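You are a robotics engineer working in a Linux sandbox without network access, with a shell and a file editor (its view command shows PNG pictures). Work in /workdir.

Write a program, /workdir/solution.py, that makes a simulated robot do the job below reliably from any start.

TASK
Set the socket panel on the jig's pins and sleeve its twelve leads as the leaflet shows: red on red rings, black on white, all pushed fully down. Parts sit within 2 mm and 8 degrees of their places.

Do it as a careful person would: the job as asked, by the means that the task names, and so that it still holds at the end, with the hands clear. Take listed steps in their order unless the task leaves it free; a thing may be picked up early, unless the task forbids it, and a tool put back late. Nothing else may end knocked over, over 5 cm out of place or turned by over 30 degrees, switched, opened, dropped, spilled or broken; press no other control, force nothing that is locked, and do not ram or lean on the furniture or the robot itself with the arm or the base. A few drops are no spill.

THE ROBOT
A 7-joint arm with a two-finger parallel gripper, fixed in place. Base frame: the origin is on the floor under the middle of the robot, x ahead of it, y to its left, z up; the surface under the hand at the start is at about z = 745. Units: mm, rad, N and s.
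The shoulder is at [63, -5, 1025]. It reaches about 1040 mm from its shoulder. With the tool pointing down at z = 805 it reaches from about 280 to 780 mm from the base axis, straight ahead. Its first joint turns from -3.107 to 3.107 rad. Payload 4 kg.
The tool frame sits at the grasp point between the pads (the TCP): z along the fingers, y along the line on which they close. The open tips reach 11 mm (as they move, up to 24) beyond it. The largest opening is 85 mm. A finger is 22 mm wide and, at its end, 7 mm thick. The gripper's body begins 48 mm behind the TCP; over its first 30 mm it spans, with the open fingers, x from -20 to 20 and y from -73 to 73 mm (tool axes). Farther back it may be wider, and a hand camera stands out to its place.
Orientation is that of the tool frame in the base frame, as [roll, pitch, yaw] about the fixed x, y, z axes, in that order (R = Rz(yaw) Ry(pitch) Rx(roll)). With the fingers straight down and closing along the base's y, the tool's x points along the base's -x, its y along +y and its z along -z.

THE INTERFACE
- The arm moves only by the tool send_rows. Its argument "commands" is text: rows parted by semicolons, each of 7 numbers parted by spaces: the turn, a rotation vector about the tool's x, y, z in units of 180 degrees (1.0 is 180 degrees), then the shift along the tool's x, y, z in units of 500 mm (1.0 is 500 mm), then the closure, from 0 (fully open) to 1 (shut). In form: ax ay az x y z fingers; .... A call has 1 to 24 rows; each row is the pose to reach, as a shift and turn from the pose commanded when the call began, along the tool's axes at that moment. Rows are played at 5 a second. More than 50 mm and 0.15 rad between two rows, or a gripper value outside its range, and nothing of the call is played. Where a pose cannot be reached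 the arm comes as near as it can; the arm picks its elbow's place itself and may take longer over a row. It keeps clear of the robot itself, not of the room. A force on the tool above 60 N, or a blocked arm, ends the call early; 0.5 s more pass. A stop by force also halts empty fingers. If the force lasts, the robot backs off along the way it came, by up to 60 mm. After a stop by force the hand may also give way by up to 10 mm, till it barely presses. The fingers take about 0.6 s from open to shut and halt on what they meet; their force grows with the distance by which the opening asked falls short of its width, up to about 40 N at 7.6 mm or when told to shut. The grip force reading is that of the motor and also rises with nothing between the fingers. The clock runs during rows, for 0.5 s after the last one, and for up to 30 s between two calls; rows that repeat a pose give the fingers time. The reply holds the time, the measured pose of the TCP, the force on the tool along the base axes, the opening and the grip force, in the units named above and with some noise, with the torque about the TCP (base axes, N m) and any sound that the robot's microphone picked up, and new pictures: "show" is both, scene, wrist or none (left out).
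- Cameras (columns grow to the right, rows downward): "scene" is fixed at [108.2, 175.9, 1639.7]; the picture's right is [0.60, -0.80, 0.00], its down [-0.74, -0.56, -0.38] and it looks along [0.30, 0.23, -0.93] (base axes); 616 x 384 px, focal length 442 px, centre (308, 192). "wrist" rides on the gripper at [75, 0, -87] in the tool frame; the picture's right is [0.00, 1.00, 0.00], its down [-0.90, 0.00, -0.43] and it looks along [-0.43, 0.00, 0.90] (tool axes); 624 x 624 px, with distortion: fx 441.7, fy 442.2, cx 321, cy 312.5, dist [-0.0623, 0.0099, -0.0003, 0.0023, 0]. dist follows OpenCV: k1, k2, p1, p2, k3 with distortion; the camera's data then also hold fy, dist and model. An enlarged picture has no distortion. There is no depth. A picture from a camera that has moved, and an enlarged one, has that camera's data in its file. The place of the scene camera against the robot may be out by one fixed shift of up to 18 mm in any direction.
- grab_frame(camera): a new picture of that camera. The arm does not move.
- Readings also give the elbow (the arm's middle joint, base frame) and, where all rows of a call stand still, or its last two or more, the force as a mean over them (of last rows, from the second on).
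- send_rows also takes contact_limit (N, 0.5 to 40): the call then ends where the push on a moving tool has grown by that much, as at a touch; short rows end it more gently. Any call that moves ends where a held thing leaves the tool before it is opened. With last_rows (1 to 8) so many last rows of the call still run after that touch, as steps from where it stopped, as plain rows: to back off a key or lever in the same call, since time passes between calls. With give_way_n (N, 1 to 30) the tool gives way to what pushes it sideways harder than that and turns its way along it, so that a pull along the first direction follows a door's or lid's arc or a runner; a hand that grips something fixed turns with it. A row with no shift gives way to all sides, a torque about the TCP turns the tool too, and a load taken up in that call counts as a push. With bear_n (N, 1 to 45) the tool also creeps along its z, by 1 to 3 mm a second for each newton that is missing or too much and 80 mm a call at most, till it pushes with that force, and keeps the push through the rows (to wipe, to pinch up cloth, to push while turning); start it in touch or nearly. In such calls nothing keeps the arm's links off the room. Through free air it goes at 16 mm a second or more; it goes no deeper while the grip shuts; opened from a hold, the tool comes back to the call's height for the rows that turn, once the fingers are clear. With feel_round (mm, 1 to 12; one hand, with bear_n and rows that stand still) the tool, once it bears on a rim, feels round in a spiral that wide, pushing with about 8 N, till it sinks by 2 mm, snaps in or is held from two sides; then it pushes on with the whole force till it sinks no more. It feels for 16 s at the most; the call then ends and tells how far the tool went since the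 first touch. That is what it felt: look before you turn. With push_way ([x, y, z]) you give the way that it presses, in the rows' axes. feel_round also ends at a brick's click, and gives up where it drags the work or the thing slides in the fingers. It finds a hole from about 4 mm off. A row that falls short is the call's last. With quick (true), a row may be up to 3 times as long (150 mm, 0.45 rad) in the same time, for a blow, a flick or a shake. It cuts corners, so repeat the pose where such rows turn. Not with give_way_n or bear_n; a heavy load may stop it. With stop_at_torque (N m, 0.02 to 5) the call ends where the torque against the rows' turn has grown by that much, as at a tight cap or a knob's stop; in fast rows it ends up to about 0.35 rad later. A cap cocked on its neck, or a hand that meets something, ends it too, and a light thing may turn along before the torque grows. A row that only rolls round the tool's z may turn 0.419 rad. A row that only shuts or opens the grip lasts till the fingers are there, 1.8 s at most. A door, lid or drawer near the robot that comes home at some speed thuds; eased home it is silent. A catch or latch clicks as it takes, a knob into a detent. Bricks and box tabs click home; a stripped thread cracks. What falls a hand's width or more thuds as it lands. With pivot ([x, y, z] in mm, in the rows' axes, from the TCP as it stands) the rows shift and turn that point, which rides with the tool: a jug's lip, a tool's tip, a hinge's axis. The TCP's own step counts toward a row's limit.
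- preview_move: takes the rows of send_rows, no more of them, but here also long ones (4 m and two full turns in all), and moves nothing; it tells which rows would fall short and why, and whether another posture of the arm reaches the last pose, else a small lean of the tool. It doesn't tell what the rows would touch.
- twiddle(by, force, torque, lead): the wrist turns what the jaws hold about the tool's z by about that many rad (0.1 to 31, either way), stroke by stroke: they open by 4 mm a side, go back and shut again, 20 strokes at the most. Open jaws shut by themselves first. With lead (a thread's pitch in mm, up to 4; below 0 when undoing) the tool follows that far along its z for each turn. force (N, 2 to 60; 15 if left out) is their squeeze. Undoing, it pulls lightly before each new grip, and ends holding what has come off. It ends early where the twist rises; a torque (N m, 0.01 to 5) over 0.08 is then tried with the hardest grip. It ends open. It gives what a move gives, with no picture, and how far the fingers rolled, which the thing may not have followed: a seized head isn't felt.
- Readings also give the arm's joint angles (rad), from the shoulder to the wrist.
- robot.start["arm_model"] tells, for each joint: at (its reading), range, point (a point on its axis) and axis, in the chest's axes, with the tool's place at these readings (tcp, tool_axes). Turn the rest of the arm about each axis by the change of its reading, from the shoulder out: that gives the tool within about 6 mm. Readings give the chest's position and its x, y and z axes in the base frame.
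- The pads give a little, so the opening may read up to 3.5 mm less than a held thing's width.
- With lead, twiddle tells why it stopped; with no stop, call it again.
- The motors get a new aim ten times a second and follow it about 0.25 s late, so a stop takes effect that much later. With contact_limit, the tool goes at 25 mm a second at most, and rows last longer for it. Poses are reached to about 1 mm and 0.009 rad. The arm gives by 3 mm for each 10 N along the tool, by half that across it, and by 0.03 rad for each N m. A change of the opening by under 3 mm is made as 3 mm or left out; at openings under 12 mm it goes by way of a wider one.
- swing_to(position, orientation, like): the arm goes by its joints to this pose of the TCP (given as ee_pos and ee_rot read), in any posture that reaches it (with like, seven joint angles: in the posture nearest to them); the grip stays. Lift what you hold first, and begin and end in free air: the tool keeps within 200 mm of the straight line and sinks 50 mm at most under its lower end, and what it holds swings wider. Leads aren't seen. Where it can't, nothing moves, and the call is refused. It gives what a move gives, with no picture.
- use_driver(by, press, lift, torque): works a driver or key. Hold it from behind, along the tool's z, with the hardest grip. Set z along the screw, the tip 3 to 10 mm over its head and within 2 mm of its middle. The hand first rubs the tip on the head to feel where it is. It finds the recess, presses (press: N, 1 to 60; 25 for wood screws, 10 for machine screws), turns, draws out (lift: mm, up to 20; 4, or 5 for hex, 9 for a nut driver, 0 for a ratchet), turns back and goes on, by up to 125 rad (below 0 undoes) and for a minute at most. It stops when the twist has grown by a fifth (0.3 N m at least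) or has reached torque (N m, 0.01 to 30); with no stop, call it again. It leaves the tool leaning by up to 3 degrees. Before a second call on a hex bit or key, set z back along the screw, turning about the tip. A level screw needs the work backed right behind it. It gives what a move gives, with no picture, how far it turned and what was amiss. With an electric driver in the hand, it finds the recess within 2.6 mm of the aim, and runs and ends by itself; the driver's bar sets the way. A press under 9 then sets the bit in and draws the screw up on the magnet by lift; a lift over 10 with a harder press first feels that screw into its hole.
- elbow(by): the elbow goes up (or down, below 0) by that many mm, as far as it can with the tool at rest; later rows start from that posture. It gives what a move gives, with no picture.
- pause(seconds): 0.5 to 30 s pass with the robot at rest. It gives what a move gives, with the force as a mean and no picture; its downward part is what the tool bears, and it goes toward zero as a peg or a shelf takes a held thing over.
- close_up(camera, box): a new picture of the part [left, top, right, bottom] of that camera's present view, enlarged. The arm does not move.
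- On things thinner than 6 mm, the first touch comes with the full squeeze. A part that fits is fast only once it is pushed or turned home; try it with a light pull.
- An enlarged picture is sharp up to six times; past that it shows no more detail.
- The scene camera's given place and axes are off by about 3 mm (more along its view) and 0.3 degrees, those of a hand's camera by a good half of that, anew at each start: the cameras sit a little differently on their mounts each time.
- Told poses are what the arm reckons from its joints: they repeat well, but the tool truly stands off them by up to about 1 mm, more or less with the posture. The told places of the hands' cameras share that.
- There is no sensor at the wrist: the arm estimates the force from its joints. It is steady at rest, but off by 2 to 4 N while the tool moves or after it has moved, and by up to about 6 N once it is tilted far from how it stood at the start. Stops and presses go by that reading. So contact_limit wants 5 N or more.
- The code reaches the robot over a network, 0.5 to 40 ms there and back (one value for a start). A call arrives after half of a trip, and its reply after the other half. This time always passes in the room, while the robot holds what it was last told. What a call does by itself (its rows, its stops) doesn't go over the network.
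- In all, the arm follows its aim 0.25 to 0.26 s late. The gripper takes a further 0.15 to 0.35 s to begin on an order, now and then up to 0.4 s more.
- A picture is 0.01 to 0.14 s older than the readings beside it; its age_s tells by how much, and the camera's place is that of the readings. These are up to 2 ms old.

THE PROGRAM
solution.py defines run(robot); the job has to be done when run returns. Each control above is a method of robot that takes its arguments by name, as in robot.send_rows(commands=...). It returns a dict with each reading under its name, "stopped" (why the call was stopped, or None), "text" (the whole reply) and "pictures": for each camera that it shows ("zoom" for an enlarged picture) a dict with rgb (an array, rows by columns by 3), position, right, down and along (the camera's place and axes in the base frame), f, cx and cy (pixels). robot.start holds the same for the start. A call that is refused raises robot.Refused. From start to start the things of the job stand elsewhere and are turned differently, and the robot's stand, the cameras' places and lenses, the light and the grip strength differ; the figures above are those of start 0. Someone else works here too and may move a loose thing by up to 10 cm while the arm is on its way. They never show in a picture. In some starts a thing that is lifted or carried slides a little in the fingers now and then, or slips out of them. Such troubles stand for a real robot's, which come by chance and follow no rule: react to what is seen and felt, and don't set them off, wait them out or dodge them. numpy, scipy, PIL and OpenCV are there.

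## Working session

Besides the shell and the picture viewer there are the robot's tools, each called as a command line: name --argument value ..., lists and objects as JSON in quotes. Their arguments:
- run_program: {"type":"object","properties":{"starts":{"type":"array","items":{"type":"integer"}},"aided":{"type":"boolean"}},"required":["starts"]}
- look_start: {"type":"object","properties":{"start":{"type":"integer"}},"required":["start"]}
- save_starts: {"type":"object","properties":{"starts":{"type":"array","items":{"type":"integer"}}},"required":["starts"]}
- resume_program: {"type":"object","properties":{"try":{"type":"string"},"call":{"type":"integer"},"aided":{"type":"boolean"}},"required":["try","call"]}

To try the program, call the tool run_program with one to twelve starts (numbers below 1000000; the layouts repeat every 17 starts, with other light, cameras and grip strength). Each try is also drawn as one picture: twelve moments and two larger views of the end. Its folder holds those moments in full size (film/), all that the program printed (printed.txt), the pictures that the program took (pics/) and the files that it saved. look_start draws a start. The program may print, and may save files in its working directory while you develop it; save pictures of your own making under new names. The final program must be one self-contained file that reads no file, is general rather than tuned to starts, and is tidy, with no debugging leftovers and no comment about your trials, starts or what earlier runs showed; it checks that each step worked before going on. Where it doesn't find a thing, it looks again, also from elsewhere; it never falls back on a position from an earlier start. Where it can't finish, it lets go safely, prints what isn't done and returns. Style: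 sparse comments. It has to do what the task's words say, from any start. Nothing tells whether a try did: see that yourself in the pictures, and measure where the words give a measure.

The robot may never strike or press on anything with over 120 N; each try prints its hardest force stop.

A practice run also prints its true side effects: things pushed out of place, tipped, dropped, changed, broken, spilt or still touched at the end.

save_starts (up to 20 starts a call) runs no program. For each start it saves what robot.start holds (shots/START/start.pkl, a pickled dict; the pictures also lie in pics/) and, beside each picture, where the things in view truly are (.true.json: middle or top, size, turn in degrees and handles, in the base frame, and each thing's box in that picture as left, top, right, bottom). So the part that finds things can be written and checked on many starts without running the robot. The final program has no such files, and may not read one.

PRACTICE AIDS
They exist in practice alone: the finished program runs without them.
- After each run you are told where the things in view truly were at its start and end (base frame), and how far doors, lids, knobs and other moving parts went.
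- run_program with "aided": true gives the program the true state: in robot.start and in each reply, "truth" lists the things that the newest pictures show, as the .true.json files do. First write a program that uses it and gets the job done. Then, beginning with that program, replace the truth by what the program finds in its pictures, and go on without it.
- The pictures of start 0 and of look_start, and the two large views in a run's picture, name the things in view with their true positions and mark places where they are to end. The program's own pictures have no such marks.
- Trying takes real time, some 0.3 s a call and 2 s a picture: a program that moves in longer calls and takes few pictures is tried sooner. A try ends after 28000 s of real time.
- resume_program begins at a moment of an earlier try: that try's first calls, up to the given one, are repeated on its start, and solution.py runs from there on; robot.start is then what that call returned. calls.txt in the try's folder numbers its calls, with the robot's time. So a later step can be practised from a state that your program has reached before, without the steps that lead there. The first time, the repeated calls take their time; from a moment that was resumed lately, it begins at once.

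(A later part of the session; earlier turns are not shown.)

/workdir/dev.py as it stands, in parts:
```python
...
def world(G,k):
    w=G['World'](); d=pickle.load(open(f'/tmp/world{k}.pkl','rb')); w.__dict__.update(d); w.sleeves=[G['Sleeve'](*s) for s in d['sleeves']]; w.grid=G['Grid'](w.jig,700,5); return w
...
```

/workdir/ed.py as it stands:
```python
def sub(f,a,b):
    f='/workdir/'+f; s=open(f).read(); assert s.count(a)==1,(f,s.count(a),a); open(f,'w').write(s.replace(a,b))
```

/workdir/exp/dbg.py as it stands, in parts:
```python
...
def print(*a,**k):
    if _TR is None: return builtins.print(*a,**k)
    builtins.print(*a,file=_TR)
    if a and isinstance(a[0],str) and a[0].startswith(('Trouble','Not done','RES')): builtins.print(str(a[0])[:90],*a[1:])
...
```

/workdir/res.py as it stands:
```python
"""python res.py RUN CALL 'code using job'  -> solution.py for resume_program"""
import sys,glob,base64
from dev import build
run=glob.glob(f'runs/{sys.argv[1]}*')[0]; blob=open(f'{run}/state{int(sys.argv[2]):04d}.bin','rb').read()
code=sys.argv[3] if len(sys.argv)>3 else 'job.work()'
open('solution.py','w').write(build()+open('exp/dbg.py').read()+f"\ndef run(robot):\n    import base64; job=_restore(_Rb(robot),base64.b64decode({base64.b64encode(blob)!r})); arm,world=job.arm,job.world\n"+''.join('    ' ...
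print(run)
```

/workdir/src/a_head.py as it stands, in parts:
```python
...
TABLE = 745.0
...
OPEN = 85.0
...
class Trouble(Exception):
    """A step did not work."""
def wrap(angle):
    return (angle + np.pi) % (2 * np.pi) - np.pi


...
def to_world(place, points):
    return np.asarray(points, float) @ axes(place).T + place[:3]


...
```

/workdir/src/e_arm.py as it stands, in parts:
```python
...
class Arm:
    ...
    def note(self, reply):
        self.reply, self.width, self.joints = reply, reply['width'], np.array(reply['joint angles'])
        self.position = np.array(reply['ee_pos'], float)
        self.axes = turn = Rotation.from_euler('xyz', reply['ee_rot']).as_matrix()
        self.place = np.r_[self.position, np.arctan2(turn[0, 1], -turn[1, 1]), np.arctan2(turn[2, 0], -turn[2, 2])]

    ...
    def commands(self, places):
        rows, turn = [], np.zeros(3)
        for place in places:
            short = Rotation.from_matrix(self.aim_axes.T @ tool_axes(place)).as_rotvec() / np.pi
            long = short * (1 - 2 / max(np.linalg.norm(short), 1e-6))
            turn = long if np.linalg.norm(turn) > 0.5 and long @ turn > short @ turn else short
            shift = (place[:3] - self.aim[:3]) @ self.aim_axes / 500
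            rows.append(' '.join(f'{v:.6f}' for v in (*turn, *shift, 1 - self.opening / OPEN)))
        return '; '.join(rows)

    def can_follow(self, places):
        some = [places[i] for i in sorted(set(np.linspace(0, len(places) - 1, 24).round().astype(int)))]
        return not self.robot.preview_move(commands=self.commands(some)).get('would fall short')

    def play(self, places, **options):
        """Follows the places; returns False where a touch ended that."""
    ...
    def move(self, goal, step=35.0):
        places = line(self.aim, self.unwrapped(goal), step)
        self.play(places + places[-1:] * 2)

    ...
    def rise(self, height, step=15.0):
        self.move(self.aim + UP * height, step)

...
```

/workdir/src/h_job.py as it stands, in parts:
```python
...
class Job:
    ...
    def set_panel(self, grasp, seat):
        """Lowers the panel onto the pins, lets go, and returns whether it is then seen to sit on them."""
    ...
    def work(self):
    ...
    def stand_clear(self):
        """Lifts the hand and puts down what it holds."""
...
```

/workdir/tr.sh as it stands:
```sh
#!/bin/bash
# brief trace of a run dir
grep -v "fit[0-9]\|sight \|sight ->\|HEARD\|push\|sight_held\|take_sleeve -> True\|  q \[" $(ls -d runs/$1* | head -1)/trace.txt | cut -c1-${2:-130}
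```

resume_program --try "037_start210" --call 199

```text
start 210: the program ran to its end; ended at 1064 s after 393 calls; force stops 0; side effects: none; picture: runs/046_start210/film.png
truly, at the start (base frame, mm): twelve-up socket panel middle [384.0, 446.0, 763.0], turned -42.0 degrees; long black sleeve middle [256.0, 503.0, 749.0], turned -6.0 degrees; long black sleeve middle [474.0, 460.0, 749.0], turned -170.0 degrees; long black sleeve middle [547.0, 273.0, 749.0], turned 174.0 degrees; long black sleeve middle [360.0, 375.0, 749.0], turned 25.0 degrees; long black sleeve middle [483.0, 508.0, 761.0], turned -59.0 degrees; long black sleeve middle [367.0, 563.0, 759.0], turned 70.0 degrees; long black sleeve middle [523.0, 476.0, 761.0], turned 90.0 degrees; long black sleeve middle [570.0, 425.0, 760.0], turned 171.0 degrees; long red sleeve middle [518.0, 315.0, 749.0], turned -141.0 degrees; long red sleeve middle [545.0, 348.0, 749.0], turned 62.0 degrees; long red sleeve middle [695.0, 390.0, 749.0], turned -97.0 degrees; long red sleeve middle [572.0, 480.0, 761.0], turned -110.0 degrees
truly, at the end (base frame, mm): twelve-up socket panel middle [450.0, 412.0, 765.0], turned -43.0 degrees; long black sleeve middle [256.0, 503.0, 749.0], turned -6.0 degrees; long black sleeve middle [480.0, 461.0, 748.0], turned 30.0 degrees; long black sleeve middle [360.0, 375.0, 749.0], turned 25.0 degrees; long black sleeve middle [472.0, 641.0, 748.0], turned -155.0 degrees; long black sleeve middle [367.0, 563.0, 759.0], turned 70.0 degrees; long black sleeve middle [481.0, 334.0, 748.0], turned -161.0 degrees; long black sleeve middle [671.0, 463.0, 748.0], turned -9.0 degrees; long red sleeve middle [518.0, 315.0, 749.0], turned -141.0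 degrees; long red sleeve middle [545.0, 348.0, 749.0], turned 62.0 degrees; long red sleeve middle [456.0, 332.0, 748.0], turned -165.0 degrees; leaflet middle [602.0, 736.0, 878.0], turned -64.0 degrees
RES drop at [-26. -20.  44.] 6 7
Trouble test drop
RES drop at [-10. -57.  47.] 1 3
Trouble: test drop
Trouble: the arm was stopped: stopped in row 7: the held thing left the tool; the commande
RES drop at [ -3. -69.  46.] 1 3
Trouble: test drop
RES drop at [ -1. -63.  45.] 1 3
Trouble: test drop
RES drop at [ -0. -29.  46.] 2 3
Trouble: test drop
Trouble: the arm was stopped: stopped in row 4: the held thing left the tool; the commande
RES drop at [-15. -28.  42.] 3 4
Trouble: test drop
Trouble: the arm was stopped: stopped in row 6: the held thing left the tool; the commande
```

```bash
cd /workdir && grep -v "fit[0-9]\|  q \[\|stand_clear\|survey\|Trouble: test\|#[0-9]*\] sight_panel" runs/046_start210/trace.txt | cut -c1-125 | head -100
```

```text
[0s #199] set_panel G(turn180 t0 a0 s0 o64 m5.0) [531.39, 482.83, 772.7, 5.5, 0.0]
RES drop at [-26. -20.  44.] 6 7
Trouble test drop
[386s #213] search_panel
 [402s #216] inspect [471.99, 456.31, 764.19, 5.75, 0.0, 0.48]
[404s #219] free_panel
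   sight_panel -> [471.15, 456.22, 763.97, 5.75, -0.0, 0.48] w 71.0
 lower -> h -0.88 False off 0.19 0.01 w 71.0
[433s #240] inspect [531.69, 483.1, 770.0, 5.5, 0.0]
[456s #247] take_panel G(turn0 t0 a0 s0 o64 m3.8)
   sight_panel -> [459.3, 434.34, 757.72, 5.75, 0.0, 0.02] w 64.4
 lower -> h 0.20 False off -0.05 -0.20 w 64.4
  take_panel -> True w 50.0
[469s #256] set_panel G(turn0 t0 a0 s0 o64 m3.8) [530.83, 483.38, 773.17, 5.5, 0.0]
RES drop at [-10. -57.  47.] 1 3
[485s #271] search_panel
 [501s #274] inspect [477.63, 437.88, 761.07, 5.56, 0.0, 0.21]
[503s #277] free_panel
   sight_panel -> [477.52, 437.77, 760.39, 5.56, 0.0, 0.21] w 71.0
 lower -> h 0.30 False off 0.13 -0.32 w 71.0
[532s #298] inspect [531.4, 483.29, 770.0, 5.5, 0.0]
[556s #305] take_panel G(turn0 t0 a0 s0 o64 m5.0)
   sight_panel -> [456.01, 413.79, 756.59, 5.56, -0.0, -0.0] w 64.4
 lower -> h -0.20 False off 0.06 0.08 w 64.4
   STOP send_rows stopped in row 7: the held thing left the tool; the commanded pose is now the measured one
Trouble: the arm was stopped: stopped in row 7: the held thing left the tool; the commanded pose is now the measured one
[584s #327] inspect [530.93, 483.1, 770.0, 5.5, 0.0]
[607s #334] take_panel G(turn0 t0 a0 s0 o64 m4.6)
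   sight_panel -> [455.91, 414.3, 756.87, 5.53, -0.0, -0.0] w 64.4
 lower -> h 0.70 False off -0.24 0.11 w 64.4
  take_panel -> True w 50.0
[621s #343] set_panel G(turn0 t0 a0 s0 o64 m4.6) [530.64, 483.49, 772.85, 5.5, 0.0]
RES drop at [ -3. -69.  46.] 1 3
[637s #358] inspect [531.18, 483.05, 770.0, 5.5, 0.0]
[661s #365] take_panel G(turn0 t0 a0 s0 o56 m3.0)
   sight_panel -> [463.08, 418.9, 756.62, 5.41, -0.0, -0.0] w 56.3
 lower -> h -0.50 False off -0.04 0.06 w 56.3
  take_panel -> True w 50.0
[675s #374] set_panel G(turn0 t0 a0 s0 o56 m3.0) [530.57, 483.57, 773.15, 5.5, 0.0]
RES drop at [ -1. -63.  45.] 1 3
[692s #389] inspect [531.2, 482.96, 770.0, 5.5, 0.0]
[715s #396] take_panel G(turn0 t0 a0 s0 o64 m4.5)
   sight_panel -> [470.98, 422.68, 757.6, 5.8, 0.01, 0.02] w 64.4
 lower -> h 0.40 False off 0.73 -0.19 w 64.4
  take_panel -> True w 50.0
[729s #405] set_panel G(turn0 t0 a0 s0 o64 m4.5) [530.71, 483.43, 772.99, 5.5, 0.0]
RES drop at [ -0. -29.  46.] 2 3
[745s #420] search_panel
 [761s #423] inspect [492.62, 444.01, 766.32, 5.79, 0.07, 0.23]
[766s #426] take_panel G(turn0 t0 a13 s0 o64 m3.7)
   sight_panel -> [492.18, 443.8, 765.86, 5.79, 0.07, 0.23] w 64.4
 lower -> h 0.06 False off -0.12 0.22 w 64.4
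  take_panel -> True w 48.6
[783s #435] lay_panel
 lower -> h 3.86 True off 0.20 0.43 w 48.6
[809s #453] inspect [531.49, 483.07, 770.0, 5.5, 0.0]
[834s #460] take_panel G(turn0 t0 a0 s0 o64 m5.0)
   sight_panel -> [431.66, 422.17, 756.67, 5.79, -0.0, -0.0] w 64.0
 lower -> h 0.00 False off -0.44 0.40 w 64.0
  take_panel -> True w 50.0
[847s #469] set_panel G(turn0 t0 a0 s0 o64 m5.0) [530.68, 483.83, 773.27, 5.5, 0.0]
   STOP send_rows stopped in row 4: the held thing left the tool; the commanded pose is now the measured one
Trouble: the arm was stopped: stopped in row 4: the held thing left the tool; the commanded pose is now the measured one
[865s #484] search_panel
 [879s #487] inspect [513.71, 476.59, 779.38, 5.58, 0.0, 0.39]
[883s #490] take_panel G(turn0 t0 a0 s0 o64 m4.6)
   sight_panel -> [513.18, 476.33, 778.97, 5.58, -0.0, 0.39] w 64.4
 lower -> h -0.81 False off 0.05 0.47 w 64.4
  take_panel -> True w 46.5
[903s #500] lay_panel
 lower -> h 5.91 True off -0.55 -0.20 w 46.5
[930s #518] inspect [531.18, 483.54, 770.0, 5.5, 0.0]
[952s #525] take_panel G(turn0 t0 a0 s0 o64 m5.0)
   sight_panel -> [412.42, 445.66, 756.49, 5.58, -0.0, -0.0] w 64.4
 lower -> h -0.30 False off 0.24 0.25 w 64.4
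  take_panel -> True w 50.0
[966s #534] set_panel G(turn0 t0 a0 s0 o64 m5.0) [530.67, 483.45, 773.02, 5.5, 0.0]
RES drop at [-15. -28.  42.] 3 4
[982s #549] search_panel
 [998s #552] inspect [475.74, 435.72, 760.81, 5.49, -0.0, 0.21]
[1000s #555] free_panel
   sight_panel -> [475.61, 435.4, 760.44, 5.5, 0.0, 0.21] w 71.0
 lower -> h 0.37 False off 0.45 0.11 w 71.0
[1028s #576] inspect [531.31, 483.32, 770.0, 5.5, 0.0]
[1051s #583] take_panel G(turn0 t0 a0 s0 o64 m5.0)
   sight_panel -> [452.04, 412.97, 756.56, 5.5, -0.0, -0.0] w 64.4
 lower -> h -0.30 False off 0.19 -0.16 w 64.4
   STOP send_rows stopped in row 6: the held thing left the tool; the commanded pose is now the measured one
Trouble: the arm was stopped: stopped in row 6: the held thing left the tool; the commanded pose is now the measured one
```

```bash
cd /workdir && cat > exp/topple.txt <<'E'
job.held=(np.r_[job.held[0],0][:6],job.held[1])
ANG=[85,-85,100,-100,75]
def topple(self,grasp,seat):
    if not ANG: raise KeyError
    arm=self.arm; deg=ANG.pop(0); p=to_world(self.world.jig,[-40,-135,0])
    h=min((np.r_[p[:2],TABLE+100,self.world.jig[3]+k,0] for k in (0,np.pi)),key=lambda h:abs(wrap(h[3]-arm.aim[3])))
    arm.rise(50); arm.move(h); g=1-arm.opening/OPEN; n=14
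    ra=arm.robot
    ra.send_rows(commands='; '.join(f'{deg/180*(i+1)/n} 0 0 0 0 0 {g}' for i in range(n)))
    ra.send_rows(commands='; '.join(['0 0 0 0 0 0 0']*6)); arm.opening=OPEN
    up=Rotation.from_euler('xyz',ra.pause(seconds=.5)['ee_rot']).as_matrix()[2]*120/500
    arm.note(ra.send_rows(commands='; '.join(f'{-deg/180*(i+1)/n} 0 0 {up[0]*(i+1)/n} {up[1]*(i+1)/n} {up[2]*(i+1)/n} 0' for i in range(n))))
    arm.aim,arm.aim_axes=arm.place,arm.axes; self.held=None
    raise Trouble('test drop')
Job.set_panel=topple
bad=0
try:
    try: job.set_panel(0,0)
    except Trouble as t: print('Trouble',t)
    for _ in range(14):
        try:
            job.stand_clear(); job.work(); break
        except Trouble as t:
            print(f'Trouble: {t}')
            if 'test drop' not in str(t): bad+=1
            if bad>=3: break
except KeyError: print('RES done')
E
python res.py 037_start210 199 "$(cat exp/topple.txt)"
```

```text
runs/037_start210
```

resume_program --try "037_start210" --call 199

```text
start 210: the program crashed; ended at 383 s after 7 calls; force stops 0; side effects: none; picture: runs/047_start210/film.png
truly, at the start (base frame, mm): twelve-up socket panel middle [384.0, 446.0, 763.0], turned -42.0 degrees; long black sleeve middle [256.0, 503.0, 749.0], turned -6.0 degrees; long black sleeve middle [474.0, 460.0, 749.0], turned -170.0 degrees; long black sleeve middle [547.0, 273.0, 749.0], turned 174.0 degrees; long black sleeve middle [360.0, 375.0, 749.0], turned 25.0 degrees; long black sleeve middle [483.0, 508.0, 761.0], turned -59.0 degrees; long black sleeve middle [367.0, 563.0, 759.0], turned 70.0 degrees; long black sleeve middle [523.0, 476.0, 761.0], turned 90.0 degrees; long black sleeve middle [570.0, 425.0, 760.0],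 turned 171.0 degrees; long red sleeve middle [518.0, 315.0, 749.0], turned -141.0 degrees; long red sleeve middle [545.0, 348.0, 749.0], turned 62.0 degrees; long red sleeve middle [695.0, 390.0, 749.0], turned -97.0 degrees; long red sleeve middle [572.0, 480.0, 761.0], turned -110.0 degrees
truly, at the end (base frame, mm): twelve-up socket panel middle [413.0, 424.0, 763.0], turned -56.0 degrees; long black sleeve middle [256.0, 503.0, 749.0], turned -6.0 degrees; long black sleeve middle [474.0, 460.0, 749.0], turned -170.0 degrees; long black sleeve middle [547.0, 273.0, 749.0], turned 174.0 degrees; long black sleeve middle [472.0, 641.0, 748.0], turned -155.0 degrees; long black sleeve middle [367.0, 563.0, 759.0], turned 70.0 degrees; long black sleeve middle [511.0, 380.0, 748.0], turned -132.0 degrees; long black sleeve middle [671.0, 463.0, 748.0], turned -9.0 degrees; long red sleeve middle [695.0, 390.0, 749.0], turned -97.0 degrees; long red sleeve middle [473.0, 343.0, 748.0], turned 75.0 degrees; leaflet middle [602.0, 736.0, 878.0], turned -64.0 degrees
Trouble test drop
Traceback (most recent call last):
  File "solution.py", line 1907, in run
    job.stand_clear(); job.work(); break
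    ~~~~~~~~~~~~~~~^^
  File "solution.py", line 1806, in g
    try: r=f(self,*a,**k)
           ~^^^^^^^^^^^^^
  File "solution.py", line 1747, in stand_clear
    arm.rise(max(0, TABLE + 110 - arm.aim[2]))
    ~~~~~~~~^^^^^^^^^^^^^^^^^^^^^^^^^^^^^^^^^^
  File "solution.py", line 697, in rise
    self.move(self.aim + UP * height, step)
    ~~~~~~~~~^^^^^^^^^^^^^^^^^^^^^^^^^^^^^^
  File "solution.py", line 666, in move
    self.play(places + places[-1:] * 2)
    ~~~~~~~~~^^^^^^^^^^^^^^^^^^^^^^^^^^
  File "solution.py", line 648, in play
    self.note(self.robot.send_rows(commands=self.commands(part), **options))
              ~~~~~~~~~~~~~~~~~~~~^^^^^^^^^^^^^^^^^^^^^^^^^^^^^^^^^^^^^^^^^
  File "solution.py", line 1843, in g
    _CALLS[0]+=1; r=v(**k)
                    ~^^^^^
Refused: row 1 steps farther than a row can; nothing moved
```

```bash
cd /workdir && grep -v "fit[0-9]\|  q \[\|stand_clear\|survey\|Trouble: test\|#[0-9]*\] sight_panel" runs/047_start210/trace.txt | cut -c1-125 | head -70
```

```text
Trouble test drop
```

```bash
cd /workdir && python - <<'E'
from ed import sub
sub('src/e_arm.py','''            shift = (place[:3] - self.aim[:3]) @ self.aim_axes / 500
            rows.append(' '.join(f'{v:.6f}' for v in (*turn, *shift, 1 - self.opening / OPEN)))
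        return '; '.join(rows)
''','''            rows.append(np.r_[turn, (place[:3] - self.aim[:3]) @ self.aim_axes / 500])
        extra = int(np.linalg.norm(rows[0][:3]) * np.pi / 0.145)  # a stop may have left the hand rolled
        rows = [rows[0] * (i + 1) / (extra + 1) for i in range(extra)] + rows
        return '; '.join(' '.join(f'{v:.6f}' for v in (*row, 1 - self.opening / OPEN)) for row in rows)
''')
sub('src/e_arm.py','len(places) - 1, 24)','len(places) - 1, 22)')
sub('exp/topple.txt','''    arm.aim,arm.aim_axes=arm.place,arm.axes; self.held=None
''','''    self.held=None
    for _ in range(3):
        arm.aim,arm.aim_axes=np.r_[arm.position,h[3],0],arm.axes; arm.play([arm.aim]*2,contact_limit=40)
''')
E
python res.py 037_start210 199 "$(cat exp/topple.txt)"
```

```text
runs/037_start210
```

resume_program --try "037_start210" --call 199

```text
start 210: the program ran to its end; ended at 683 s after 179 calls; force stops 0; side effects: sl panel is still touched; picture: runs/048_start210/film.png
truly, at the start (base frame, mm): twelve-up socket panel middle [384.0, 446.0, 763.0], turned -42.0 degrees; long black sleeve middle [256.0, 503.0, 749.0], turned -6.0 degrees; long black sleeve middle [474.0, 460.0, 749.0], turned -170.0 degrees; long black sleeve middle [547.0, 273.0, 749.0], turned 174.0 degrees; long black sleeve middle [360.0, 375.0, 749.0], turned 25.0 degrees; long black sleeve middle [483.0, 508.0, 761.0], turned -59.0 degrees; long black sleeve middle [367.0, 563.0, 759.0], turned 70.0 degrees; long black sleeve middle [523.0, 476.0, 761.0], turned 90.0 degrees; long black sleeve middle [570.0, 425.0, 760.0], turned 171.0 degrees; long red sleeve middle [518.0, 315.0, 749.0], turned -141.0 degrees; long red sleeve middle [545.0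, 348.0, 749.0], turned 62.0 degrees; long red sleeve middle [695.0, 390.0, 749.0], turned -97.0 degrees; long red sleeve middle [572.0, 480.0, 761.0], turned -110.0 degrees
truly, at the end (base frame, mm): twelve-up socket panel middle [431.0, 438.0, 808.0], turned -42.0 degrees; long black sleeve middle [256.0, 503.0, 749.0], turned -6.0 degrees; long black sleeve middle [478.0, 465.0, 749.0], turned 21.0 degrees; long black sleeve middle [360.0, 375.0, 749.0], turned 25.0 degrees; long black sleeve middle [472.0, 641.0, 748.0], turned -155.0 degrees; long black sleeve middle [367.0, 563.0, 759.0], turned 70.0 degrees; long black sleeve middle [513.0, 378.0, 748.0], turned -132.0 degrees; long black sleeve middle [671.0, 463.0, 748.0], turned -9.0 degrees; long red sleeve middle [473.0, 343.0, 748.0], turned 75.0 degrees; leaflet middle [602.0, 736.0, 878.0], turned -64.0 degrees
Trouble test drop
Trouble: test drop
Trouble: test drop
Trouble: test drop
Trouble: test drop
RES done
```

```bash
cd /workdir && grep -v "fit[0-9]\|  q \[\|stand_clear\|survey\|#[0-9]*\] sight_panel" runs/048_start210/trace.txt | cut -c1-125 | head -70
```

```text
Trouble test drop
[398s #218] inspect [531.48, 483.18, 770.0, 5.5, 0.0]
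[421s #225] take_panel G(turn0 t0 a0 s0 o64 m5.0)
   sight_panel -> [410.88, 424.23, 756.77, 5.3, -0.0, -0.0] w 64.4
 lower -> h -0.50 False off 0.27 0.10 w 64.4
  take_panel -> True w 50.0
Trouble: test drop
[464s #254] inspect [531.44, 483.04, 770.0, 5.5, 0.0]
[484s #261] take_panel G(turn0 t0 a0 s0 o64 m5.0)
   sight_panel -> [439.3, 435.58, 756.93, 5.82, -0.0, -0.0] w 64.4
 lower -> h 0.80 False off -0.21 -0.02 w 64.4
  take_panel -> True w 50.0
Trouble: test drop
[527s #290] inspect [531.12, 483.12, 770.0, 5.5, 0.0]
[548s #297] take_panel G(turn0 t0 a0 s0 o64 m5.0)
   sight_panel -> [432.05, 438.43, 756.8, 5.56, -0.0, -0.0] w 64.4
 lower -> h 0.10 False off -0.17 -0.23 w 64.4
  take_panel -> True w 50.0
Trouble: test drop
[590s #326] inspect [531.43, 482.78, 770.0, 5.5, 0.0]
[608s #333] take_panel G(turn0 t0 a0 s0 o64 m5.0)
   sight_panel -> [405.63, 415.58, 756.97, 5.49, -0.0, -0.0] w 64.4
 lower -> h 0.40 False off -0.15 0.10 w 64.4
  take_panel -> True w 50.0
Trouble: test drop
[650s #362] inspect [531.66, 483.26, 770.0, 5.5, 0.0]
[670s #369] take_panel G(turn0 t0 a0 s0 o64 m5.0)
   sight_panel -> [430.01, 438.23, 756.76, 5.55, -0.0, -0.0] w 64.4
 lower -> h -0.80 False off 0.52 0.24 w 64.4
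  take_panel -> True w 50.0
RES done
```

```bash
cd /workdir && sed -n '286,291p' runs/044_start210/calls.txt; python res.py 044_start210 289 "
def stop(self): raise KeyError('seated')
Job.read_rings=stop
try: job.work()
except KeyError: print('RES seated')"
```

```text
286 514.1 s preview_move
287 514.9 s send_rows
288 516.4 s send_rows
289 517.9 s send_rows
290 517.9 s preview_move
291 522.2 s send_rows
runs/044_start210
```

resume_program --try "044_start210" --call 289

```text
start 210: the program ran to its end; ended at 695 s after 105 calls; force stops 0; side effects: none; picture: runs/049_start210/film.png
truly, at the start (base frame, mm): twelve-up socket panel middle [384.0, 446.0, 763.0], turned -42.0 degrees; long black sleeve middle [256.0, 503.0, 749.0], turned -6.0 degrees; long black sleeve middle [474.0, 460.0, 749.0], turned -170.0 degrees; long black sleeve middle [547.0, 273.0, 749.0], turned 174.0 degrees; long black sleeve middle [360.0, 375.0, 749.0], turned 25.0 degrees; long black sleeve middle [483.0, 508.0, 761.0], turned -59.0 degrees; long black sleeve middle [367.0, 563.0, 759.0], turned 70.0 degrees; long black sleeve middle [523.0, 476.0, 761.0], turned 90.0 degrees; long black sleeve middle [570.0, 425.0, 760.0], turned 171.0 degrees; long red sleeve middle [518.0, 315.0, 749.0], turned -141.0 degrees; long red sleeve middle [545.0, 348.0, 749.0], turned 62.0 degrees; long red sleeve middle [695.0, 390.0, 749.0], turned -97.0 degrees; long red sleeve middle [572.0, 480.0, 761.0], turned -110.0 degrees
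truly, at the end (base frame, mm): twelve-up socket panel middle [531.0, 483.0, 779.0], turned -45.0 degrees; long black sleeve middle [256.0, 503.0, 749.0], turned -6.0 degrees; long black sleeve middle [483.0, 465.0, 748.0], turned 44.0 degrees; long black sleeve middle [360.0, 375.0, 749.0], turned 25.0 degrees; long black sleeve middle [472.0, 641.0, 748.0], turned -155.0 degrees; long black sleeve middle [367.0, 563.0, 759.0], turned 70.0 degrees; long black sleeve middle [488.0, 347.0, 748.0], turned 44.0 degrees; long black sleeve middle [671.0, 463.0, 748.0], turned -9.0 degrees; long red sleeve middle [545.0, 348.0, 749.0], turned 62.0 degrees; long red sleeve middle [473.0, 343.0, 748.0], turned 75.0 degrees; leaflet middle [602.0, 736.0, 878.0], turned -64.0 degrees
RES seated
```

```bash
cd /workdir && grep -v "fit[0-9]\|  q \[\|stand_clear\|survey\|#[0-9]*\] sight_panel" runs/049_start210/trace.txt | cut -c1-125 | head -40
```

```text
[529s #299] search_panel
 [540s #302] right_panel [473.2, 422.78, 780.0, 2.48, 0.0]
  lower -> h -0.13 False off -0.12 0.34 w 0.0
   right_panel -> True w 0.0
 [572s #319] inspect [493.33, 449.76, 764.62, 5.52, 0.0, 0.48]
[577s #322] free_panel
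   sight_panel -> [493.05, 449.58, 764.03, 5.52, 0.0, 0.48] w 70.7
 lower -> h -0.54 False off -0.03 -0.14 w 70.7
[604s #343] inspect [531.3, 483.43, 770.0, 5.5, 0.0]
[618s #346] free_panel
   sight_panel -> [476.33, 432.2, 756.89, 5.53, 0.0, 0.0] w 70.7
 lower -> h 0.35 False off 0.12 -0.31 w 70.7
[647s #367] inspect [531.72, 482.9, 770.0, 5.5, 0.0]
[669s #374] take_panel G(turn0 t0 a0 s0 o64 m5.0)
   sight_panel -> [455.18, 409.68, 756.65, 5.53, -0.0, -0.0] w 64.0
 lower -> h -0.40 False off -0.28 0.31 w 64.0
  take_panel -> True w 50.0
[683s #383] set_panel G(turn0 t0 a0 s0 o64 m5.0) [530.58, 483.45, 773.2, 5.5, 0.0]
   sight_panel -> [530.4, 483.01, 797.46, 5.5, -0.0, 0.0] w 50.0
 lower -> h -0.24 True off 0.01 0.24 w 50.0
   sight_panel -> [530.75, 483.61, 772.96, 5.49, -0.0, -0.0] w 50.0
   sight_panel -> [530.42, 483.35, 772.74, 5.5, -0.0, -0.0] w 64.8
  set_panel -> True w 64.8
RES seated
```

```bash
cd /workdir && cp -r src keep/src_050 && sed -i 's/grep -v "fit\[0-9\]/grep -v "sight_panel\\|fit[0-9]/' tr.sh && cat src/*.py exp/dbg.py > solution.py
```

```text
(no output)
```

run_program --starts '[231,236,114,109,111,244]'

```text
start 231: the program ran to its end; ended at 918 s after 585 calls; force stops 0; side effects: none; picture: runs/050_start231/film.png
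truly, at the start (base frame, mm): twelve-up socket panel middle [452.0, 385.0, 763.0], turned 89.0 degrees; long black sleeve middle [246.0, 602.0, 749.0], turned -15.0 degrees; long black sleeve middle [328.0, 510.0, 749.0], turned 77.0 degrees; long black sleeve middle [598.0, 528.0, 749.0], turned -108.0 degrees; long black sleeve middle [617.0, 286.0, 749.0], turned -92.0 degrees; long black sleeve middle [476.0, 627.0, 749.0], turned -106.0 degrees; long black sleeve middle [304.0, 651.0, 749.0], turned 75.0 degrees; long black sleeve middle [569.0, 586.0, 749.0], turned 137.0 degrees; long black sleeve middle [345.0, 470.0, 748.0], turned -161.0 degrees; long red sleeve middle [565.0, 502.0, 760.0], turned -70.0 degrees; long red sleeve middle [580.0, 230.0, 749.0], turned 161.0 degrees; long red sleeve middle [559.0, 257.0, 749.0], turned 117.0 degrees; long red sleeve middle [651.0, 157.0, 749.0], turned -169.0 degrees
truly, at the end (base frame, mm): twelve-up socket panel middle [568.0, 447.0, 779.0], turned -45.0 degrees; long black sleeve middle [604.0, 392.0, 783.0], turned -90.0 degrees; long black sleeve middle [568.0, 429.0, 783.0], turned -68.0 degrees; long black sleeve middle [568.0, 465.0, 783.0], turned -87.0 degrees; long black sleeve middle [623.0, 410.0, 783.0], turned 146.0 degrees; long black sleeve middle [604.0, 429.0, 783.0], turned 122.0 degrees; long red sleeve middle [586.0, 447.0, 783.0], turned -106.0 degrees

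start 236: the program ran to its end; ended at 855 s after 554 calls; force stops 0; side effects: none; picture: runs/050_start236/film.png
truly, at the start (base frame, mm): twelve-up socket panel middle [440.0, 306.0, 763.0], turned -49.0 degrees; long black sleeve middle [384.0, 556.0, 759.0], turned 55.0 degrees; long black sleeve middle [458.0, 187.0, 749.0], turned 133.0 degrees; long black sleeve middle [642.0, 274.0, 748.0], turned -63.0 degrees; long black sleeve middle [461.0, 367.0, 749.0], turned -69.0 degrees; long black sleeve middle [447.0, 571.0, 749.0], turned 177.0 degrees; long black sleeve middle [444.0, 417.0, 749.0], turned -16.0 degrees; long black sleeve middle [360.0, 448.0, 749.0], turned -147.0 degrees; long black sleeve middle [503.0, 525.0, 749.0], turned 124.0 degrees; long red sleeve middle [605.0, 149.0, 749.0], turned -86.0 degrees; long red sleeve middle [525.0, 305.0, 749.0], turned -41.0 degrees; long red sleeve middle [750.0, 282.0, 749.0], turned 145.0 degrees; long red sleeve middle [567.0, 197.0, 749.0], turned -172.0 degrees
truly, at the end (base frame, mm): twelve-up socket panel middle [568.0, 376.0, 779.0], turned -45.0 degrees; long black sleeve middle [568.0, 395.0, 783.0], turned 144.0 degrees; long black sleeve middle [604.0, 321.0, 783.0], turned -134.0 degrees; long black sleeve middle [623.0, 339.0, 783.0], turned -123.0 degrees; long black sleeve middle [604.0, 358.0, 783.0], turned 112.0 degrees; long red sleeve middle [586.0, 376.0, 783.0], turned 139.0 degrees

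start 114: the program ran to its end; ended at 1035 s after 664 calls; force stops 0; side effects: none; picture: runs/050_start114/film.png
truly, at the start (base frame, mm): twelve-up socket panel middle [377.0, 324.0, 763.0], turned -44.0 degrees; long black sleeve middle [407.0, 214.0, 749.0], turned -165.0 degrees; long black sleeve middle [363.0, 454.0, 760.0], turned 121.0 degrees; long black sleeve middle [337.0, 623.0, 749.0], turned -112.0 degrees; long black sleeve middle [320.0, 596.0, 748.0], turned 46.0 degrees; long black sleeve middle [438.0, 592.0, 749.0], turned 86.0 degrees; long black sleeve middle [237.0, 384.0, 749.0], turned -70.0 degrees; long black sleeve middle [495.0, 453.0, 749.0], turned -106.0 degrees; long black sleeve middle [288.0, 414.0, 749.0], turned 35.0 degrees; long red sleeve middle [401.0, 384.0, 749.0], turned 92.0 degrees; long red sleeve middle [441.0, 410.0, 761.0], turned -25.0 degrees; long red sleeve middle [701.0, 314.0, 749.0], turned 112.0 degrees; long red sleeve middle [333.0, 277.0, 749.0], turned 65.0 degrees
truly, at the end (base frame, mm): 
Trouble: the arm fell short.
Trouble: the arm was stopped: stopped in row 1: the held thing left the tool; the commande
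Trouble: the arm was stopped: stopped in row 5: the held thing left the tool; the commande

start 109: the program ran to its end; ended at 992 s after 625 calls; force stops 0; side effects: none; picture: runs/050_start109/film.png
truly, at the start (base frame, mm): twelve-up socket panel middle [347.0, 300.0, 763.0], turned -55.0 degrees; long black sleeve middle [244.0, 422.0, 749.0], turned -63.0 degrees; long black sleeve middle [353.0, 549.0, 759.0], turned 82.0 degrees; long black sleeve middle [256.0, 509.0, 749.0], turned 97.0 degrees; long black sleeve middle [270.0, 459.0, 749.0], turned -44.0 degrees; long black sleeve middle [398.0, 381.0, 749.0], turned -154.0 degrees; long black sleeve middle [175.0, 482.0, 749.0], turned -103.0 degrees; long black sleeve middle [307.0, 545.0, 759.0], turned 24.0 degrees; long black sleeve middle [603.0, 301.0, 748.0], turned -59.0 degrees; long red sleeve middle [523.0, 432.0, 749.0], turned 54.0 degrees; long red sleeve middle [419.0, 345.0, 749.0], turned 14.0 degrees; long red sleeve middle [618.0, 212.0, 759.0], turned -160.0 degrees; long red sleeve middle [520.0, 341.0, 761.0], turned -120.0 degrees
truly, at the end (base frame, mm):

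start 111: the program ran to its end; ended at 973 s after 633 calls; force stops 0; side effects: none; picture: runs/050_start111/film.png
truly, at the start (base frame, mm): twelve-up socket panel middle [338.0, 333.0, 763.0], turned -55.0 degrees; long black sleeve middle [356.0, 478.0, 761.0], turned 47.0 degrees; long black sleeve middle [408.0, 554.0, 749.0], turned -171.0 degrees; long black sleeve middle [366.0, 624.0, 749.0], turned 127.0 degrees; long black sleeve middle [392.0, 461.0, 761.0], turned 156.0 degrees; long black sleeve middle [381.0, 582.0, 749.0], turned -140.0 degrees; long black sleeve middle [205.0, 494.0, 749.0], turned 167.0 degrees; long black sleeve middle [422.0, 525.0, 748.0], turned -72.0 degrees; long red sleeve middle [289.0, 464.0, 749.0], turned -99.0 degrees; long red sleeve middle [630.0, 304.0, 748.0], turned 21.0 degrees; long red sleeve middle [418.0, 339.0, 749.0], turned -125.0 degrees; long red sleeve middle [478.0, 474.0, 749.0], turned -135.0 degrees
truly, at the end (base frame, mm):

start 244: the program ran to its end; ended at 1154 s after 725 calls; force stops 0; side effects: none; picture: runs/050_start244/film.png
truly, at the start (base frame, mm): twelve-up socket panel middle [384.0, 446.0, 763.0], turned -42.0 degrees; long black sleeve middle [256.0, 503.0, 749.0], turned -6.0 degrees; long black sleeve middle [474.0, 460.0, 749.0], turned -170.0 degrees; long black sleeve middle [547.0, 273.0, 749.0], turned 174.0 degrees; long black sleeve middle [360.0, 375.0, 749.0], turned 25.0 degrees; long black sleeve middle [483.0, 508.0, 761.0], turned -59.0 degrees; long black sleeve middle [367.0, 563.0, 759.0], turned 70.0 degrees; long black sleeve middle [523.0, 476.0, 761.0], turned 90.0 degrees; long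 black sleeve middle [570.0, 425.0, 760.0], turned 171.0 degrees; long red sleeve middle [518.0, 315.0, 749.0], turned -141.0 degrees; long red sleeve middle [545.0, 348.0, 749.0], turned 62.0 degrees; long red sleeve middle [695.0, 390.0, 749.0], turned -97.0 degrees; long red sleeve middle [572.0, 480.0, 761.0], turned -110.0 degrees
truly, at the end (base frame, mm):
```

```bash
cd /workdir; ls runs | tail -12; wc -l src/*.py; cat odd.sh; cat tr.sh
```

```text
045_start232
045_start234
046_start210
047_start210
048_start210
049_start210
050_start109
050_start111
050_start114
050_start231
050_start236
050_start244
   92 src/a_head.py
  124 src/b_see.py
   92 src/c_fit.py
  206 src/d_find.py
  246 src/e_arm.py
  166 src/f_world.py
  248 src/g_plan.py
  605 src/h_job.py
 1779 total
#!/bin/bash
# only the unusual lines of a trace
for r in "$@"; do echo "== $r"; ./tr.sh $r 140 | awk '
/lower ->/ { if (prev ~ /take_sleeve/ && $5=="True" && $4<0.9 && $4>-1.2) next; if (prev ~ /mount/ && $4<-4) next; if (prev ~ /press/ && $4<0.8 && $4>-0.8 && n==0) {n++; next}; if (prev ~ /lay_down/ && $5=="True") next; if (!shown) print prev; shown=1; print; next }
{ prev=$0; n=0; shown=0 }
/take_sleeve .*t-30 a6.5 s0 o16.0/ {next}
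/mount |press |lay_down|read_rings/ {next}
{ print; shown=1 }'; done
#!/bin/bash
# brief trace of a run dir
grep -v "sight_panel\|fit[0-9]\|sight \|sight ->\|HEARD\|push\|sight_held\|take_sleeve -> True\|  q \[" $(ls -d runs/$1* | head -1)/trace.txt | cut -c1-${2:-130}
```

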